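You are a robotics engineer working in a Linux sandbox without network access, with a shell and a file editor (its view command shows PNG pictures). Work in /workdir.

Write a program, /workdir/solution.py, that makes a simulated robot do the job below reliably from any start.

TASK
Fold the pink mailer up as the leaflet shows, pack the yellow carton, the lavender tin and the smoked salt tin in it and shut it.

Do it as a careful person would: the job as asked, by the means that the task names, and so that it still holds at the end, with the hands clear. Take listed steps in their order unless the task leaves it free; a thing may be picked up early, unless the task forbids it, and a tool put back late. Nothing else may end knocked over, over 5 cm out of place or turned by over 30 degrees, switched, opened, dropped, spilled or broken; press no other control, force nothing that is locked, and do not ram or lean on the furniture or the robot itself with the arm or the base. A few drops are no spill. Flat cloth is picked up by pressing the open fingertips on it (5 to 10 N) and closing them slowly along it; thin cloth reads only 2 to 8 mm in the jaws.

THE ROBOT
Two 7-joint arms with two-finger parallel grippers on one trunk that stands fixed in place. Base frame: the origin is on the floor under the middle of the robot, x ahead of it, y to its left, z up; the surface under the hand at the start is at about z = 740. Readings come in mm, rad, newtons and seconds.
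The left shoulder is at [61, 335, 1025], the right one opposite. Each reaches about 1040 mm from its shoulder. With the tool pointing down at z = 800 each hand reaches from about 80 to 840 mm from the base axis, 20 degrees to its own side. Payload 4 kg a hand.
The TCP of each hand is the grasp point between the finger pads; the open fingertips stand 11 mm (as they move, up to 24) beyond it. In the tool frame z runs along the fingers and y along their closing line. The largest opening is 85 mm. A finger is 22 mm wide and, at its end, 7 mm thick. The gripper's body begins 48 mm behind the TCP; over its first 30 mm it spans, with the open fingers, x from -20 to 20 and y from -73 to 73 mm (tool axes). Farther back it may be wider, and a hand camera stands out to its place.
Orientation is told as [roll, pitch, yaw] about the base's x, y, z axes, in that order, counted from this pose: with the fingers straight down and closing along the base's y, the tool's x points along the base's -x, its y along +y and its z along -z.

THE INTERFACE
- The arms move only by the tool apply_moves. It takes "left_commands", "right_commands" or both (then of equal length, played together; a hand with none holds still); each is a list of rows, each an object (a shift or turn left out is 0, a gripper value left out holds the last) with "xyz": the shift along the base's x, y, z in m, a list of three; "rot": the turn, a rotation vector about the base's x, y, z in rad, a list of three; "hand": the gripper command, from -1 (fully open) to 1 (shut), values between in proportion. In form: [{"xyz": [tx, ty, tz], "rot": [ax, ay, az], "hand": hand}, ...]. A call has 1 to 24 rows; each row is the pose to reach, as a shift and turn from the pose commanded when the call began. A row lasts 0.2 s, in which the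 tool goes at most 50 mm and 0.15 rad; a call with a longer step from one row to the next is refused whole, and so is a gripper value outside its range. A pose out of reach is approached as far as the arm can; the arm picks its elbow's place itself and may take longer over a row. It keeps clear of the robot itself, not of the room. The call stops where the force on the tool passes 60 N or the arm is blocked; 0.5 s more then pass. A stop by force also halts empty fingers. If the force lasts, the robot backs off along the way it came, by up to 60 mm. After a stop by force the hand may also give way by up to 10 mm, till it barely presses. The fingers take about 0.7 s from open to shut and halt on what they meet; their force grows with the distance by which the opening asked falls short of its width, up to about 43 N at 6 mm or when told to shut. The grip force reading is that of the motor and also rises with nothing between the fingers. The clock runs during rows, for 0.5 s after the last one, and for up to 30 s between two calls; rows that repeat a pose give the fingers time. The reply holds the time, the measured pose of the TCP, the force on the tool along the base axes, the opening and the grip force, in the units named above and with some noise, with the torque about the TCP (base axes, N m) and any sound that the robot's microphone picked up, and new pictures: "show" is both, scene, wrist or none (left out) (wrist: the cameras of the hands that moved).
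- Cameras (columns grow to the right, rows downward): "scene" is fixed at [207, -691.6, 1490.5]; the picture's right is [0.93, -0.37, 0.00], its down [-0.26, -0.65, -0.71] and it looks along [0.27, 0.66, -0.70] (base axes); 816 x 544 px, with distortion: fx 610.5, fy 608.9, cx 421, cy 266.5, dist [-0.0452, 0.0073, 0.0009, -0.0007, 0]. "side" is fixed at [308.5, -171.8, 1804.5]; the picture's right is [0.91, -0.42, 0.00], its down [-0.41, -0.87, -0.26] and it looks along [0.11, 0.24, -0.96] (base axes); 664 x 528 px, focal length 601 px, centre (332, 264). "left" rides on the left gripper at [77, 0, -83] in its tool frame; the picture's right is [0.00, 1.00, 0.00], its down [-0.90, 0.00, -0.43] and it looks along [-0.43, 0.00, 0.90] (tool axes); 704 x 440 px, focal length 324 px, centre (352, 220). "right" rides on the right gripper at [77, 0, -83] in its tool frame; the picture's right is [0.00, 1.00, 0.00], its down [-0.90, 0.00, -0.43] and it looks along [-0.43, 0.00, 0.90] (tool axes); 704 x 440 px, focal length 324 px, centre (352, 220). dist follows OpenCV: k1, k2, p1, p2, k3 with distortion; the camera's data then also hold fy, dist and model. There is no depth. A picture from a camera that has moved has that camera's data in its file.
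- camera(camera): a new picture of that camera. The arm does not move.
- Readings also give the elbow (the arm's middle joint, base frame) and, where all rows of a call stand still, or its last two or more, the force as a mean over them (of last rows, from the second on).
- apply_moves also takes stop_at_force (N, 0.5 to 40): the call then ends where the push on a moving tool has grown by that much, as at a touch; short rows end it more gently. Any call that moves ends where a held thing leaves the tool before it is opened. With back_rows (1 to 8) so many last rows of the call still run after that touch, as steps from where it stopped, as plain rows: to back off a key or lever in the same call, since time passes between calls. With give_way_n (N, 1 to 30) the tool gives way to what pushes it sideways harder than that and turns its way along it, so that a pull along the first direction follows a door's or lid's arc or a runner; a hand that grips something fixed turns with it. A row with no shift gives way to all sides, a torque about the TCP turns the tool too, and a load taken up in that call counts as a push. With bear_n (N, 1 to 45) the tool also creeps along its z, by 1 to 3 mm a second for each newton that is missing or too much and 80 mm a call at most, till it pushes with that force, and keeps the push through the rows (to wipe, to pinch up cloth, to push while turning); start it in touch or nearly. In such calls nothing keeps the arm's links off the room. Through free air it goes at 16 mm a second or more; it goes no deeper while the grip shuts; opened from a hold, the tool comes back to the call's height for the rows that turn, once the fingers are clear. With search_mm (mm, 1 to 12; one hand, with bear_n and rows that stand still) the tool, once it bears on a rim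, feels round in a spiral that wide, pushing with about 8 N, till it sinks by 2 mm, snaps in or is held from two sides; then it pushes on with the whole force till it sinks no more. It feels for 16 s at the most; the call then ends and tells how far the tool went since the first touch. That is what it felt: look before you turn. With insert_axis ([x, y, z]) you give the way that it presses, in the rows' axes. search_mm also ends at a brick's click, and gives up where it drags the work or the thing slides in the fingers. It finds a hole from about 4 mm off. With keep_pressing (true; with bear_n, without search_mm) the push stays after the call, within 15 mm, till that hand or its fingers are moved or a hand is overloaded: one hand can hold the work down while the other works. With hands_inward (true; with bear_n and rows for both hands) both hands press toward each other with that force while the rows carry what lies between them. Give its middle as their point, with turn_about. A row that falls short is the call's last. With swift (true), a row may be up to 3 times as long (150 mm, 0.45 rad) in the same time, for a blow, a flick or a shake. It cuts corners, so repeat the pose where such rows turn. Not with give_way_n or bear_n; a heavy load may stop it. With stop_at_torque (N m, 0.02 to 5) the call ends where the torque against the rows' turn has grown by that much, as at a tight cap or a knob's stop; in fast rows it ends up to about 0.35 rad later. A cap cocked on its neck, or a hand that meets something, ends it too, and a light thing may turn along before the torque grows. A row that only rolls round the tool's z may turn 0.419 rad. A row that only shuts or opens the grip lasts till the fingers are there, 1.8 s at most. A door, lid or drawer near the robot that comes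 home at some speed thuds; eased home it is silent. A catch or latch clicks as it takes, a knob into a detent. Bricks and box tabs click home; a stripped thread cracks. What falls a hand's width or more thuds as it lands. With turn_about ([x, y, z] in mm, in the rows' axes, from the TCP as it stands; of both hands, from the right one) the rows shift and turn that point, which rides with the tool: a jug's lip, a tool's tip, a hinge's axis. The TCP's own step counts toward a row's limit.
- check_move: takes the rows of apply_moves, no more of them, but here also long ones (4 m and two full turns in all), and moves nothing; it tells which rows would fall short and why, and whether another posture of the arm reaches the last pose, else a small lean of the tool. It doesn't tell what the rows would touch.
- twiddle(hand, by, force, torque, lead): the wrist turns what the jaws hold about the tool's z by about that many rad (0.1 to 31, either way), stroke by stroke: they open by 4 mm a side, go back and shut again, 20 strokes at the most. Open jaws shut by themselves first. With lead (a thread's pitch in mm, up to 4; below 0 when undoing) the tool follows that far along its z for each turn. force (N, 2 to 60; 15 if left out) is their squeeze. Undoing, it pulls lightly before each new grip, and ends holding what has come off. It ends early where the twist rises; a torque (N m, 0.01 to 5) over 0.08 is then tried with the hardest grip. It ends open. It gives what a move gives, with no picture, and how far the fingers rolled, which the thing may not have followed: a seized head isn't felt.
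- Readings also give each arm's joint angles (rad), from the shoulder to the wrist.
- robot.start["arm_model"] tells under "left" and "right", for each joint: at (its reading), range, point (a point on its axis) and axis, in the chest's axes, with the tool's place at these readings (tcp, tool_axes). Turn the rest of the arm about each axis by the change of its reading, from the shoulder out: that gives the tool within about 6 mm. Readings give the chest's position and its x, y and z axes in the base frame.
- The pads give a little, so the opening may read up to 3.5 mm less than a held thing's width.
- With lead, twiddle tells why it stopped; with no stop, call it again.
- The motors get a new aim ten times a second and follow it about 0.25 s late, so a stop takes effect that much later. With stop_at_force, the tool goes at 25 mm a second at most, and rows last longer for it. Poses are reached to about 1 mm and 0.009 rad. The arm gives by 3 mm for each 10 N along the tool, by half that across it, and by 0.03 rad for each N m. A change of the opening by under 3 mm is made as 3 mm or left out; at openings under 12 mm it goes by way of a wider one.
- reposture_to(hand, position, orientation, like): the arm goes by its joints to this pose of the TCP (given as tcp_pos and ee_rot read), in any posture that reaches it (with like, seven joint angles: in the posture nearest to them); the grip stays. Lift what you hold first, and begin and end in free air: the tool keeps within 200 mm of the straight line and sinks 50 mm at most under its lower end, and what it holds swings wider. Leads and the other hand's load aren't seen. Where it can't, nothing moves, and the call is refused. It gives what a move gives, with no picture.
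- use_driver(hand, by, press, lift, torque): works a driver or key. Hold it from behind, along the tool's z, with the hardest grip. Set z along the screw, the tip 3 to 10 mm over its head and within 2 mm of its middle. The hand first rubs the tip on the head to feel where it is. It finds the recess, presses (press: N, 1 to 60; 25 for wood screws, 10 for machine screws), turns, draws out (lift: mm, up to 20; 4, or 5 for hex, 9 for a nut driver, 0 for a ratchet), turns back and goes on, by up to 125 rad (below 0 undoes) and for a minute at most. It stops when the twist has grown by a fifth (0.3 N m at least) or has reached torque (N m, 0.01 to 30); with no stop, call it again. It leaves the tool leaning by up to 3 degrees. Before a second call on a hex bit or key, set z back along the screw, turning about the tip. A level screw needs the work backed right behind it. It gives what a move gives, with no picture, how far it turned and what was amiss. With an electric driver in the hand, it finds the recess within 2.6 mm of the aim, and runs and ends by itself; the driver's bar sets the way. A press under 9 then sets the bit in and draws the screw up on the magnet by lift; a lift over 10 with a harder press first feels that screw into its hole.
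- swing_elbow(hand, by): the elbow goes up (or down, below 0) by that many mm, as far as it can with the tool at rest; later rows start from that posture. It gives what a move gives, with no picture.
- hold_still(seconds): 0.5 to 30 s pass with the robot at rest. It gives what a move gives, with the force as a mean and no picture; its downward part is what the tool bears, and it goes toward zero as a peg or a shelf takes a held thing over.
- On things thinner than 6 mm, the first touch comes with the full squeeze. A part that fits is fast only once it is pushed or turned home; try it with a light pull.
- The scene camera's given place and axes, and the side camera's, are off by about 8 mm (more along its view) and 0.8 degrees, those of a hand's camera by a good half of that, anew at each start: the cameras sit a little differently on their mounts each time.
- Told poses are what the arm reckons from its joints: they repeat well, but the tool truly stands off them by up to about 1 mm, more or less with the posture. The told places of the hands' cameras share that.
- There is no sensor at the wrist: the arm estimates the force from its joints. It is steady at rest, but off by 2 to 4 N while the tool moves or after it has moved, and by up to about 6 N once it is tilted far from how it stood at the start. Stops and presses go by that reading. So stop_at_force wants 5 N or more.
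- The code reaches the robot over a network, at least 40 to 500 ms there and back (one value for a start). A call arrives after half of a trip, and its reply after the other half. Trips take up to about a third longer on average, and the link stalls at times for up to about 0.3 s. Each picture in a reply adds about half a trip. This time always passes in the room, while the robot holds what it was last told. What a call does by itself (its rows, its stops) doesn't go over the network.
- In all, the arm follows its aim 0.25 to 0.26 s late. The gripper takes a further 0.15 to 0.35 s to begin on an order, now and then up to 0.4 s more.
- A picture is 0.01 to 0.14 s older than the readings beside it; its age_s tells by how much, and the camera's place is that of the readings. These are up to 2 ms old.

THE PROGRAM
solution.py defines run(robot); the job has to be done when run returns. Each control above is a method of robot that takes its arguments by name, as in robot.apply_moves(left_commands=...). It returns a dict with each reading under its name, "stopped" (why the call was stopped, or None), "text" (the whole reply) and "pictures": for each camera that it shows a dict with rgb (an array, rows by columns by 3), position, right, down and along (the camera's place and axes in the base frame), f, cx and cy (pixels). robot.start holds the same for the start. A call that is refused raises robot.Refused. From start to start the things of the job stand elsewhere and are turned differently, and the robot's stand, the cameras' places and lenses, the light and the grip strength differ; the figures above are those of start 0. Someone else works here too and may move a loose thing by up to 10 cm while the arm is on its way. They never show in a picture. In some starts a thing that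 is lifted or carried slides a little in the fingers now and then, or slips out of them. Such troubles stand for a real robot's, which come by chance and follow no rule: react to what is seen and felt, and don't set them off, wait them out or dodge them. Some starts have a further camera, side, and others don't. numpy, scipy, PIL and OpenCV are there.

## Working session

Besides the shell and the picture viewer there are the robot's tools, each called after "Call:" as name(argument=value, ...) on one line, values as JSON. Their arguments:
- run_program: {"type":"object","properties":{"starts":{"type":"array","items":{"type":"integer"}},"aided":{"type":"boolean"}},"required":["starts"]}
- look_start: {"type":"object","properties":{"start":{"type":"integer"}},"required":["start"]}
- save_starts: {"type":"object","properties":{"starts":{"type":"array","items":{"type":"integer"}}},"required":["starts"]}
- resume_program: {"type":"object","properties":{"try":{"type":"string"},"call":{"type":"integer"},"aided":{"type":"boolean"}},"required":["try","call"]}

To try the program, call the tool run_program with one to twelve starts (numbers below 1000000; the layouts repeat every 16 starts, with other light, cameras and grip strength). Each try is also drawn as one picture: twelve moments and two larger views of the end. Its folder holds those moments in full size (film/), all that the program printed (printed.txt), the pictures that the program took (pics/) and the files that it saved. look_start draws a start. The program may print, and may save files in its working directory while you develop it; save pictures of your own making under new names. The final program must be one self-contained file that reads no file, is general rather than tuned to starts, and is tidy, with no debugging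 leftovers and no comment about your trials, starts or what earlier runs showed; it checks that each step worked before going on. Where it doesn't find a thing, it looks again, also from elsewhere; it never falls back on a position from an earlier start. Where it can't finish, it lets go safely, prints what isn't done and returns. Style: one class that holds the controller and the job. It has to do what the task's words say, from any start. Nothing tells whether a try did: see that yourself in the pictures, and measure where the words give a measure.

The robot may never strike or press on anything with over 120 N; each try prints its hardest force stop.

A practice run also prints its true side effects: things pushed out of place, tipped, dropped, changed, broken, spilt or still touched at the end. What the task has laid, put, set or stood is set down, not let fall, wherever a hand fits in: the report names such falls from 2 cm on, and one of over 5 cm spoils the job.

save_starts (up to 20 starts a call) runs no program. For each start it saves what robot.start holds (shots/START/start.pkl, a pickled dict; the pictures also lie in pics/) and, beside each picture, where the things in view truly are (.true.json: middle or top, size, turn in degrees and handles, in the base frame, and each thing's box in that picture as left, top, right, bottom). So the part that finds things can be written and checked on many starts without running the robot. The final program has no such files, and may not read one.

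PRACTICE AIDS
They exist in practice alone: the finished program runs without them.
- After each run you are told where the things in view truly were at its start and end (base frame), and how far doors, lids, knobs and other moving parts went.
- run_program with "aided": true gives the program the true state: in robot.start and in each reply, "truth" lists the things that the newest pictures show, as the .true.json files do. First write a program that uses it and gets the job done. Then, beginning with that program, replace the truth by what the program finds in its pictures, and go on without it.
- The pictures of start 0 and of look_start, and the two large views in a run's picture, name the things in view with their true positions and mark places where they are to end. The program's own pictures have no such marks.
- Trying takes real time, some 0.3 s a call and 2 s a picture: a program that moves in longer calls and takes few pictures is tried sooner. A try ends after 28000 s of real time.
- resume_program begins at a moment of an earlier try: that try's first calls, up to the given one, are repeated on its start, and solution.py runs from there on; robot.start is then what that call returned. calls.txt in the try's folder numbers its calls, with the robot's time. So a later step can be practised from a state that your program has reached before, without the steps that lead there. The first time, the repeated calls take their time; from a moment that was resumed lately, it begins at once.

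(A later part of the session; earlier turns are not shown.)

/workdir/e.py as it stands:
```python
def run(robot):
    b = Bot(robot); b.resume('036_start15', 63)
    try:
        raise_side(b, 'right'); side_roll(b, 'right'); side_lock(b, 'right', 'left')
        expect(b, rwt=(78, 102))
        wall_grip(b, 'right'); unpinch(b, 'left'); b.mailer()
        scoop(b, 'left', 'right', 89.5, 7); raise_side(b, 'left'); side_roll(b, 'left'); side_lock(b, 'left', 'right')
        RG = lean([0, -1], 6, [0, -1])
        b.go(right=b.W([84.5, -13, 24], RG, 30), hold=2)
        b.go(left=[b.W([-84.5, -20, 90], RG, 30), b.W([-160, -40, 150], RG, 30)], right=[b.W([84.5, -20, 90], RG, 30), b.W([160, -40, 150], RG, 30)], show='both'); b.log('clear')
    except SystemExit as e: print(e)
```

Call:
resume_program(try="036_start15", call=63, aided=true)

```text
start 15: the program ran to its end; ended at 262 s after 29 calls; force stops 0; side effects: none; picture: runs/040_start15/film.png
truly, at the start (base frame, mm): pink mailer middle [440.0, 183.0, 741.0], turned -78.0 degrees; yellow carton middle [488.0, -304.0, 755.0], turned 7.0 degrees; pink mailer inside top [444.0, 184.0, 743.0], turned -78.0 degrees; lavender tin middle [468.0, -146.0, 756.0], turned 7.0 degrees; smoked salt tin middle [478.0, -225.0, 756.0], turned 7.0 degrees; pink mailer right back ear middle [544.0, 94.0, 741.0], turned to 0.0 degrees (shut 90.0, open 0.0); pink mailer back wall middle [523.0, 201.0, 741.0], turned to -0.0 degrees (shut 90.0, open 0.0); pink mailer right outer wall middle [465.0, 67.0, 741.0], turned to -0.0 degrees (shut 90.0, open 0.0); pink mailer right lid wing middle [625.0, 121.0, 741.0], turned to 0.0 degrees (shut 90.0, open 0.0); orange prep tray middle [478.0, -227.0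, 745.0], turned 7.0 degrees; pink mailer lid middle [604.0, 218.0, 741.0], turned to -0.0 degrees (shut 90.0, open 0.0); pink mailer right wall top middle [472.0, 34.0, 741.0], turned to 0.0 degrees (shut 90.0, open 0.0); pink mailer right inner wall middle [479.0, 1.0, 741.0], turned to 0.0 degrees (shut 90.0, open 0.0); pink mailer right front ear middle [381.0, 60.0, 741.0], turned to -0.0 degrees (shut 90.0, open 0.0); pink mailer left back ear middle [499.0, 307.0, 741.0], turned to 0.0 degrees (shut 90.0, open 0.0); pink mailer front wall middle [358.0, 166.0, 741.0], turned to 0.0 degrees (shut 90.0, open 0.0)
truly, at the end (base frame, mm): pink mailer middle [425.0, 232.0, 741.0], turned -90.0 degrees; yellow carton middle [488.0, -304.0, 755.0], turned 7.0 degrees; pink mailer inside top [429.0, 232.0, 743.0], turned -90.0 degrees; lavender tin middle [468.0, -146.0, 756.0], turned 7.0 degrees; smoked salt tin middle [478.0, -225.0, 756.0], turned 7.0 degrees; pink mailer left lid wing middle [480.0, 331.0, 855.0], turned to 0.7 degrees (shut 90.0, open 0.0); pink mailer right lid wing middle [481.0, 132.0, 855.0], turned to 0.2 degrees (shut 90.0, open 0.0); pink mailer left wall top middle [425.0, 317.0, 802.0], turned to 92.9 degrees (shut 90.0, open 0.0); pink mailer right wall top middle [426.0, 146.0, 803.0], turned to 87.7 degrees (shut 90.0, open 0.0); pink mailer right front ear middle [395.0, 146.0, 771.0], turned to 89.5 degrees (shut 90.0, open 0.0); pink mailer left outer wall middle [425.0, 320.0, 772.0], turned to 89.6 degrees (shut 90.0, open 0.0); pink mailer right outer wall middle [426.0, 143.0, 772.0], turned to 89.5 degrees (shut 90.0, open 0.0); pink mailer left inner wall middle [425.0, 313.0, 772.0], turned to 86.4 degrees (shut 90.0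, open 0.0); pink mailer right inner wall middle [426.0, 150.0, 773.0], turned to 91.6 degrees (shut 90.0, open 0.0); pink mailer left back ear middle [456.0, 317.0, 771.0], turned to 89.5 degrees (shut 90.0, open 0.0); pink mailer right back ear middle [456.0, 147.0, 771.0], turned to 89.5 degrees (shut 90.0, open 0.0)
truly, parts that move: pink mailer right back ear turns from 90 (shut) to 0 (open) degrees: 0 at the start, 0 to 90.1 on the way, 89.5 at the end; pink mailer back wall turns from 90 (shut) to 0 (open) degrees: -0 at the start, -0 to 88.2 on the way, 88.2 at the end; pink mailer right outer wall turns from 90 (shut) to 0 (open) degrees: -0 at the start, -0 to 90.4 on the way, 89.5 at the end; pink mailer right lid wing turns from 90 (shut) to 0 (open) degrees: 0 at the start, 0 to 0.2 on the way, 0.2 at the end; pink mailer lid turns from 90 (shut) to 0 (open) degrees: -0 at the start, -0 to 0.8 on the way, 0.7 at the end; pink mailer right wall top turns from 90 (shut) to 0 (open) degrees: 0 at the start, 0 to 98.1 on the way, 87.7 at the end; pink mailer right inner wall turns from 90 (shut) to 0 (open) degrees: 0 at the start, 0 to 109.5 on the way, 91.6 at the end; pink mailer right front ear turns from 90 (shut) to 0 (open) degrees: -0 at the start, -0 to 90.1 on the way, 89.5 at the end
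 -1.9] 0.0 R [ 85.9 -13.3  24.6] [ 1.3 -0.4  0.4] 9.5 
      [425.0, 231.0, 743.0] -90.0 1 bw=88 fw=90 liw=5 low=11 lwt=5 rbe=90 rfe=90 riw=92 rlw=0 row=90 rwt=89 q6 1.19 1.03
[80] raised t=233 L [-234.5  -12.6   49.8] [ 0.1  1.1 -2. ] 0.0 R [ 86.  -13.1  24.5] [ 0.8 -0.4 -0.1] 9.5 
      [426.0, 231.0, 742.0] -90.0 0 bw=88 fw=90 liw=1 lwt=1 lid=1 rbe=90 rfe=90 riw=92 rlw=0 row=90 rwt=89 q6 1.34 1.04
[82] 90 t=240 L [-100.5  -11.2   91.9] [-1.6  1.2 -0.6] 55.6 R [ 86.3 -13.2  24.5] [ 1.7 -1.3 -1. ] 9.5 
      [425.0, 231.0, 743.0] -90.0 1 lbe=90 lfe=90 liw=8 llw=1 low=90 lwt=9 rbe=90 rfe=90 riw=92 row=90 rwt=89 q6 1.01 1.03
[83] k90 t=243 L [-69.9 -11.8  57.8] [-0.4  0.7  2.4] 55.6 R [ 85.3 -13.6  24.3] [ 0.7 -0.2 -0.6] 9.5 
      [425.0, 232.0, 742.0] -90.0 0 lbe=90 lfe=90 liw=12 llw=1 low=90 lwt=75 rbe=90 rfe=90 riw=92 row=90 rwt=89 q6 0.83 1.03
[84] k156 t=246 L [-74.9 -12.9  20. ] [0.6 0.3 1.7] 30.4 R [ 85.3 -13.3  24.3] [-1.1 -0.5  0. ] 9.5 
      [425.0, 232.0, 742.0] -90.0 0 fw=90 lbe=90 lfe=90 liw=54 low=90 lwt=99 rbe=90 rfe=90 riw=92 row=90 rwt=89 q6 0.88 1.03
[85] shut t=248 L [-84.6 -13.5  25.4] [-0.5  0.8 -2.4] 9.2 R [ 85.8 -13.2  24.8] [ 1.4 -0.5  0.9] 9.5 
      [425.0, 232.0, 743.0] -90.0 1 fw=90 lbe=90 lfe=90 liw=110 low=90 lwt=71 rbe=90 rfe=90 riw=92 row=90 rwt=89 q6 0.89 1.03
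30.5
[87] above t=252 L [-82.6 -13.1  73.6] [-0.7 -0.4 -0.7] 0.0 R [ 85.7 -13.2  24.3] [ 1.1 -0.3 -0.4] 9.5 
      [425.0, 232.0, 742.0] -90.0 0 lbe=90 lfe=90 liw=102 llw=1 low=90 lwt=78 rbe=90 rfe=90 riw=92 row=90 rwt=89 q6 0.96 1.03
   >> heard: click, click
[88] press t=254 L [-80.9 -12.8  64. ] [-1.4 -3.2 18. ] 0.0 R [ 85.8 -13.3  24.3] [ 0.6 -0.  -0.6] 9.5 
      [425.0, 232.0, 741.0] -90.0 0 lbe=90 lfe=90 liw=89 llw=1 low=90 lwt=91 rbe=90 rfe=90 riw=92 row=90 rwt=89 q6 0.94 1.03
[89] press t=256 L [-80.8 -12.7  63.5] [-3.2 -5.2 31.4] 0.0 R [ 85.8 -13.3  24.3] [ 0.3  0.6 -0.6] 9.5 
      [425.0, 232.0, 741.0] -90.0 0 lbe=90 lfe=90 liw=86 llw=1 low=90 lwt=94 rbe=90 rfe=90 riw=92 row=90 rwt=89 q6 0.94 1.03
[90] straddle t=258 L [-83.6 -13.5  24.2] [-0.2  1.2 -0.7] 30.1 R [ 85.8 -13.3  24.4] [ 1.4 -0.8 -0.6] 9.5 
      [425.0, 232.0, 742.0] -90.0 0 fw=90 lbe=90 lfe=90 liw=86 low=90 lwt=93 rbe=90 rfe=90 riw=92 row=90 rwt=89 q6 0.88 1.04
[92] clear t=261 L [-159.5  -40.2  150. ] [ 0.2 -1.7 -2. ] 30.1 R [161.7 -40.  151. ] [-0.5  1.1 -1.5] 30.1 
      [425.0, 232.0, 741.0] -90.0 0 lbe=90 liw=86 llw=1 low=90 lwt=93 rbe=90 rfe=90 riw=92 rlw=0 row=90 rwt=88 q6 1.13 1.14
```

```bash
cd /workdir; cat runs/040_start15/printed.txt | head -24
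```

```text
[64] raised t=193 L [-30.6 -54.1  28.3] [ 0.8  1.3 -1.8] 2.9 R [235.3 -12.6  50.4] [ 0.1 -0.3 -1.4] 0.0 
      [425.0, 231.0, 742.0] -90.0 0 bw=87 fw=90 lbe=87 lfe=88 llw=1 low=1 lwt=1 lid=1 rfe=85 riw=1 rwt=1 q6 0.40 0.04
[66] 90 t=200 L [-30.8 -54.   28.3] [-0.3  1.1 -1.1] 2.9 R [101.3 -11.2  92. ] [ 3.  -1.8 -2. ] 54.4 
      [425.0, 231.0, 742.0] -90.0 0 bw=87 fw=90 lbe=87 lfe=88 low=1 rbe=90 rfe=90 riw=8 rlw=0 row=90 rwt=10 q6 0.40 0.21
[67] k90 t=203 L [-30.5 -54.3  27.9] [ 0.8  1.  -1.5] 2.9 R [ 70.8 -12.5  57.8] [ 0.9 -1.7  1.9] 54.7 
      [425.0, 231.0, 742.0] -90.0 0 bw=87 fw=90 lbe=87 lfe=88 low=1 rbe=90 rfe=90 riw=12 rlw=0 row=90 rwt=75 q6 0.40 0.55
[68] k156 t=206 L [-30.2 -54.2  27.8] [ 1.3  0.3 -1.1] 2.9 R [ 75.6 -13.9  21. ] [ 0.2 -1.7  0.2] 29.5 
      [425.0, 231.0, 742.0] -90.0 0 bw=87 fw=90 lbe=87 lfe=88 low=1 rbe=90 rfe=89 riw=55 rlw=0 row=89 rwt=98 q6 0.40 1.05
[69] shut t=208 L [-30.6 -53.9  28.7] [0.2 0.1 2.4] 2.9 R [ 85.5 -13.   25.3] [ 1.6 -1.6 -4.4] 9.2 
      [425.0, 231.0, 743.0] -90.0 0 bw=87 fw=90 lbe=87 lfe=87 low=1 rbe=90 rfe=90 riw=110 rlw=0 row=90 rwt=71 q6 0.40 1.05
28.5
[71] above t=212 L [-30.6 -53.9  27.9] [ 1.  -0.1 -0.8] 2.9 R [ 83.4 -13.1  74.4] [-0.5 -0.7 -1.4] 0.0 
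      [425.0, 231.0, 742.0] -90.0 0 fw=90 lbe=87 lfe=87 low=1 lid=1 rbe=90 rfe=90 riw=102 rlw=0 row=90 rwt=77 q6 0.40 1.14
   >> heard: click, click
[72] press t=214 L [-30.7 -53.9  27.7] [-0.2  0.4 -2.2] 2.9 R [ 81.5 -13.7  65. ] [ 2.  -1.3  9.5] 0.0 
      [425.0, 231.0, 742.0] -90.0 0 fw=90 lbe=87 lfe=87 low=1 lid=1 rbe=90 rfe=90 riw=98 rlw=0 row=90 rwt=81 q6 0.40 1.11
[73] press t=216 L [-30.8 -53.9  27.6] [-1.   0.9 -3. ] 2.9 R [ 81.5 -13.5  64.1] [ 3.8 -2.4 16.4] 0.0 
      [425.0, 231.0, 742.0] -90.0 0 fw=90 lbe=87 lfe=87 low=1 lid=1 rbe=90 rfe=90 riw=92 rlw=0 row=90 rwt=89 q6 0.40 1.11
[74] straddle t=218 L [-30.6 -53.9  27.9] [ 0.3 -0.1 -1.2] 2.9 R [ 85.3 -13.5  24.2] [ 0.7  0.1 -2.1] 30.1 
      [425.0, 231.0, 742.0] -90.0 0 bw=88 fw=90 lbe=87 lfe=87 low=1 rbe=90 rfe=90 riw=91 rlw=0 row=90 rwt=88 q6 0.40 1.03
[75] wall grip t=220 L [-30.7 -53.9  27.9] [-0.3 -0.2 -1.4] 2.9 R [ 85.  -13.4  24.4] [ 0.7  0.6 -2.2] 9.5 
[76] away t=224 L [-238.8  -19.5   90.8] [-2.   0.9 -2.4] 0.0 R [ 84.9 -13.5  24.3] [-2.2 -0.1 -1.2] 9.5 
      [425.0, 232.0, 742.0] -90.0 0 bw=88 fw=90 liw=1 lwt=1 lid=1 rbe=90 rfe=90 riw=92 rlw=0 row=90 rwt=89 q6 1.34 1.03
[79] lowered t=229 L [-191.3   -9.9   13.4] [-0.8  1.1 -1.9] 0.0 R [ 85.9 -13.3  24.6] [ 1.3 -0.4  0.4] 9.5 
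```

```bash
cd /workdir && ls && wc -l lib.py stages.py e.py geo.py dry.py viz.py
```

```text
dry.py
e.py
geo.py
lib.py
pics
runs
shots
solution.py
stages.py
start0
v
viz.py
  155 lib.py
  234 stages.py
   11 e.py
   58 geo.py
   52 dry.py
   43 viz.py
  553 total
```

```bash
cd /workdir && cat lib.py
```

```text
import numpy as np, cv2, pickle
from scipy.spatial.transform import Rotation as Rot
np.set_printoptions(precision=1, suppress=True, linewidth=200)
R0 = np.diag([-1.0, 1.0, -1.0])
def unit(v):
    v = np.asarray(v, float); return v / np.linalg.norm(v)
def rz(deg): return Rot.from_euler('z', deg, degrees=True).as_matrix()
def rx(deg): return Rot.from_euler('x', deg, degrees=True).as_matrix()
def ry(deg): return Rot.from_euler('y', deg, degrees=True).as_matrix()
def frame(z, xh):
    z = unit(z); x = unit(np.asarray(xh, float) - z * np.dot(xh, z))
    return np.column_stack([x, np.cross(z, x), z])
def tiplen(opening):
    return 10.6 - 44.0 + np.sqrt(57.5**2 - (37.0 - (85.4 - opening) / 2) ** 2)
def gcmd(opening): return float(np.clip(1 - 2 * opening / 85.0, -1, 1))
class Bot:
    def __init__(s, robot):
        s.robot = robot; s.r = robot.start; s.cmd = {}; s.T = {}; s.n = 0; s.hist = {}; s.seen = set(); s.dry = getattr(robot, 'dry', False) is True; s.state = {}; s.moving = {}; s.allow = ()
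        if s.dry: robot.bot = s
        s.open = {h: (0.0 if s.r[h + '_opening'] < 4 else min(85.0, s.r[h + '_opening'])) for h in ('left', 'right')}
        s.take(s.r)
        for h in ('left', 'right'): s.sync(h)
    def take(s, r):
        s.r = r
        tr = r.get('truth')
        if tr:
            if isinstance(tr, dict): tr = tr.get('things', tr)
            s.seen = set()
            for t in tr: s.T[t['name']] = t; s.seen.add(t['name'])
    def meas(s, h):
        return np.array(s.r[h + '_tcp_pos'], float), Rot.from_euler('xyz', s.r[h + '_ee_rot']).as_matrix() @ R0
    def sync(s, h): s.cmd[h] = s.meas(h)
    def model_state(s, f):
        f = (s.part[0] + f * (s.part[1] - s.part[0]))
        return {**s.state, **{k: np.interp(f, np.linspace(0, 1, len(v)), v) for k, v in s.moving.items()}}
    def mailer(s):
        if s.dry and hasattr(s, 'Mo'): return
        m = s.T['pink mailer']; s.Mo = np.array([m['centre'][0], m['centre'][1], 740.0]); s.MR = rz(m['yaw'])
    def W(s, tip, R, opening=0.0):
        """waypoint from a fingertip place and tool axes in the mailer frame"""
        Rw = s.MR @ R
        return (s.Mo + s.MR @ np.asarray(tip, float) - Rw[:, 2] * tiplen(opening), Rw, opening)
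    def tip(s, h):
        p, R = s.meas(h); return s.MR.T @ (p + R[:, 2] * tiplen(s.r[h + '_opening']) - s.Mo)
    def force(s, h): return s.MR.T @ np.array(s.r[h + '_contact_force'])
    def angles(s):
        return ' '.join('%s=%.0f' % (''.join(w[0] for w in n.split()[2:]) if n != 'pink mailer lid' else 'lid', t['now']) for n, t in sorted(s.T.items()) if 'now' in t and n in s.seen and 'mailer' in n)
    def log(s, tag):
        if s.dry: return print('[%d] %s t=%.0f' % (s.n, tag, s.r['clock']))
        m = s.T['pink mailer']
        print('[%d] %s t=%.0f' % (s.n, tag, s.r['clock']), 'L', s.tip('left'), s.force('left'), '%.1f' % s.r['left_opening'], 'R', s.tip('right'), s.force('right'), '%.1f' % s.r['right_opening'], s.r['stopped'] or '')
        if s.r.get('pictures'): print('     ', m['centre'], m['yaw'], m['tilt'], s.angles(), 'q6 %.2f %.2f' % (s.r['left_joint angles'][5], s.r['right_joint angles'][5]))
    def go(s, left=None, right=None, step=45.0, turn=0.14, show=None, hold=0, allow=(), moving=None, **opt):
        s.allow = allow.split() if allow else (); s.moving = {}
        ways = {h: (w if isinstance(w, list) else [w]) for h, w in (('left', left), ('right', right)) if w is not None}
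        n = max(len(w) for w in ways.values())
        rows = {h: [] for h in ways}; cur = {h: s.cmd[h] + (s.open[h],) for h in ways}; marks = [0]
        for k in range(n):
            m = 1; nxt = {}
            for h, w in ways.items():
                nxt[h] = w[min(k, len(w) - 1)]
                m = max(m, int(np.ceil(np.linalg.norm(nxt[h][0] - cur[h][0]) / step)), int(np.ceil(Rot.from_matrix(nxt[h][1] @ cur[h][1].T).magnitude() / turn)))
            for h in ways:
                rv = Rot.from_matrix(nxt[h][1] @ cur[h][1].T).as_rotvec()
                for j in range(1, m + 1):
                    f = j / m
                    rows[h].append((cur[h][0] + f * (nxt[h][0] - cur[h][0]), Rot.from_rotvec(rv * f).as_matrix() @ cur[h][1], cur[h][2] + f * (nxt[h][2] - cur[h][2])))
                cur[h] = nxt[h]
            marks.append(marks[-1] + m)
        for h in ways: rows[h] += [rows[h][-1]] * hold
        total = len(next(iter(rows.values())))
        for k, v in (moving or {}).items(): s.moving[k] = np.interp(np.arange(1, total + 1), marks, [s.state.get(k, 0)] + list(v))
        for a in range(0, total, 24):
            s.part = (a / max(total - 1, 1), (min(a + 24, total) - 1) / max(total - 1, 1))
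            args = dict(opt)
            for h in ways:
                p0, Rc = s.cmd[h]
                args[h + '_commands'] = [dict(xyz=((p - p0) / 1000).tolist(), rot=Rot.from_matrix(R @ Rc.T).as_rotvec().tolist(), hand=gcmd(o)) for p, R, o in rows[h][a:a + 24]]
            if show and a + 24 >= total: args['show'] = show
            s.take(s.robot.apply_moves(**args)); s.n += 1
            for h in ways:
                e = rows[h][a:a + 24][-1]; s.cmd[h] = e[:2]; s.open[h] = e[2]
            s.save()
            extra = [l for l in s.r['text'].split('\n') if not l.startswith(('clock', 'left_', 'right_', 'chest', 'left joints', 'right joints', 'stops so far'))]
            if extra and any(x.strip() for x in extra): print('   >>', ' | '.join(x for x in extra if x.strip())[:300])
            for h in ways:
                if h + ' hand out of reach' in s.r['text'] and np.linalg.norm(s.meas(h)[0] - s.cmd[h][0]) > 2.5 and np.linalg.norm(s.force(h)) < 8: s.sync(h); s.save()
            if s.r['stopped']:
                rest = {h: (ways[h] if h in ways else [s.cmd[h] + (s.open[h],)]) for h in s.cmd}
                for h in s.cmd: s.sync(h)
                s.save()
                if 'left the tool' not in s.r['stopped']: s.log('STOP'); joints(s); raise SystemExit('stopped')
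                done = a + int(s.r['stopped'].split('row ')[1].split()[0]) if 'row ' in s.r['stopped'] else a
                k = max(i for i, m in enumerate(marks[:-1]) if m <= max(done - 2, 0))
                return s.go(**{h: w[min(k, len(w) - 1):] for h, w in rest.items()}, step=step, hold=hold, show=show)
        for k, v in (moving or {}).items(): s.state[k] = v[-1]
        return s.r
    def save(s):
        if s.dry: return
        s.hist[round(s.r['clock'], 2)] = dict(cmd=dict(s.cmd), open=dict(s.open), Mo=getattr(s, 'Mo', None), MR=getattr(s, 'MR', None), n=s.n, T=dict(s.T))
        pickle.dump(s.hist, open('hist.pkl', 'wb'))
    def resume(s, name, n):
        hist = pickle.load(open('/workdir/runs/%s/hist.pkl' % name, 'rb'))
        e = [v for k, v in sorted(hist.items()) if v['n'] <= n][-1]
        s.cmd, s.open, s.Mo, s.MR, s.n = dict(e['cmd']), dict(e['open']), e['Mo'], e['MR'], n
        s.T = {**e['T'], **s.T}; s.hist = {k: v for k, v in hist.items() if v['n'] <= n}
    def cam(s, c):
        r = s.robot.camera(camera=c); s.n += 1
        s.take({**s.r, **r}); return r['pictures'][c]

def corner(R, d, opening=0.0):
    """offset from the tips' middle to the tip corner that reaches farthest along d"""
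    d = np.asarray(d, float)
    sx = R[:, 0] @ d; sy = R[:, 1] @ d
    return R[:, 0] * 11.0 * (np.sign(sx) if abs(sx) > 1e-3 else 0) + R[:, 1] * (opening / 2 + 4.0) * (np.sign(sy) if abs(sy) > 1e-3 else 0)
def lean(toward, deg, cam):
    """tool axes with the wrist leaning by deg toward a level direction, the camera toward cam"""
    t = unit([toward[0], toward[1], 0]); a = np.radians(deg)
    return frame(-(t * np.sin(a) + np.array([0, 0, np.cos(a)])), [cam[0], cam[1], 0])
def ang(b, name):
    t = b.T.get('pink mailer ' + name)
    return ('%.1f' % t['now']) if t and 'pink mailer ' + name in b.seen else '?'
def swing(P, H, axis, deg):
    H = np.asarray(H, float)
    return H + Rot.from_rotvec(unit(axis) * np.radians(deg)).apply(np.asarray(P, float) - H)
def wait(b, t):
    b.take({**b.r, **b.robot.hold_still(seconds=t)}); b.n += 1
def joints(b):
    print('     q', np.round(b.r['left_joint angles'], 2).tolist(), np.round(b.r['right_joint angles'], 2).tolist())
def look(b, tag, c='scene'):
    if b.dry: return
    b.cam(c); m = b.T['pink mailer']; print('[%d] %s' % (b.n, tag), m['centre'], m['yaw'], m['tilt'], b.angles())
def side_point(sx, alpha, kink, a, out=1.5):
    d = lambda deg: np.array([np.cos(np.radians(deg)), np.sin(np.radians(deg))])
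    p = np.array([88, 1.5]) + 61 * d(alpha) + 6.5 * d(alpha + kink / 2) + a * d(alpha + kink) + out * d(alpha + kink - 90)
    return np.array([sx * p[0], 0, p[1]])
def tipverts(opening=0.0):
    return np.array([(x, sy * (opening / 2 + y), -s) for x in (-11, 11) for sy in (-1, 1) for y, s in ((4, 0), (13, 8))])
def touch(b, p, n, R, opening=0.0):
    """waypoint with the fingertip corner that leads along n at the point p"""
    v = tipverts(opening) @ R.T; d = v @ np.asarray(n, float)
    return b.W(np.asarray(p, float) - v[d > d.max() - 0.05].mean(0), R, opening)
def wall_pt(sy, X, th, r, out=1.5):
    t = np.radians(th); n = np.array([0, -sy * np.sin(t), np.cos(t)])
    return np.array([X, sy * (54 + r * np.cos(t)), 1.5 + r * np.sin(t)]) - n * out, n
def expect(b, **kw):
    for k, (lo, hi) in kw.items(): b.state[k] = (lo + hi) / 2
    if b.dry: return
    names = {''.join(w[0] for w in n.split()[2:]) if n != 'pink mailer lid' else 'lid': t['now'] for n, t in b.T.items() if 'now' in t and 'mailer' in n and n in b.seen}
    for k, (lo, hi) in kw.items():
        if k in names and not lo <= names[k] <= hi: raise SystemExit('unexpected %s=%.0f' % (k, names[k]))
def flap_point(sx, alpha, wt, iw, a, out=1.5):
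    d = lambda deg: np.array([np.cos(np.radians(deg)), np.sin(np.radians(deg))])
    p = np.array([88, 1.5]) + 61 * d(alpha) + 6.5 * d(alpha + wt) + a * d(alpha + wt + iw) + out * d(alpha + wt + iw - 90)
    return np.array([sx * p[0], 0, p[1]])
```

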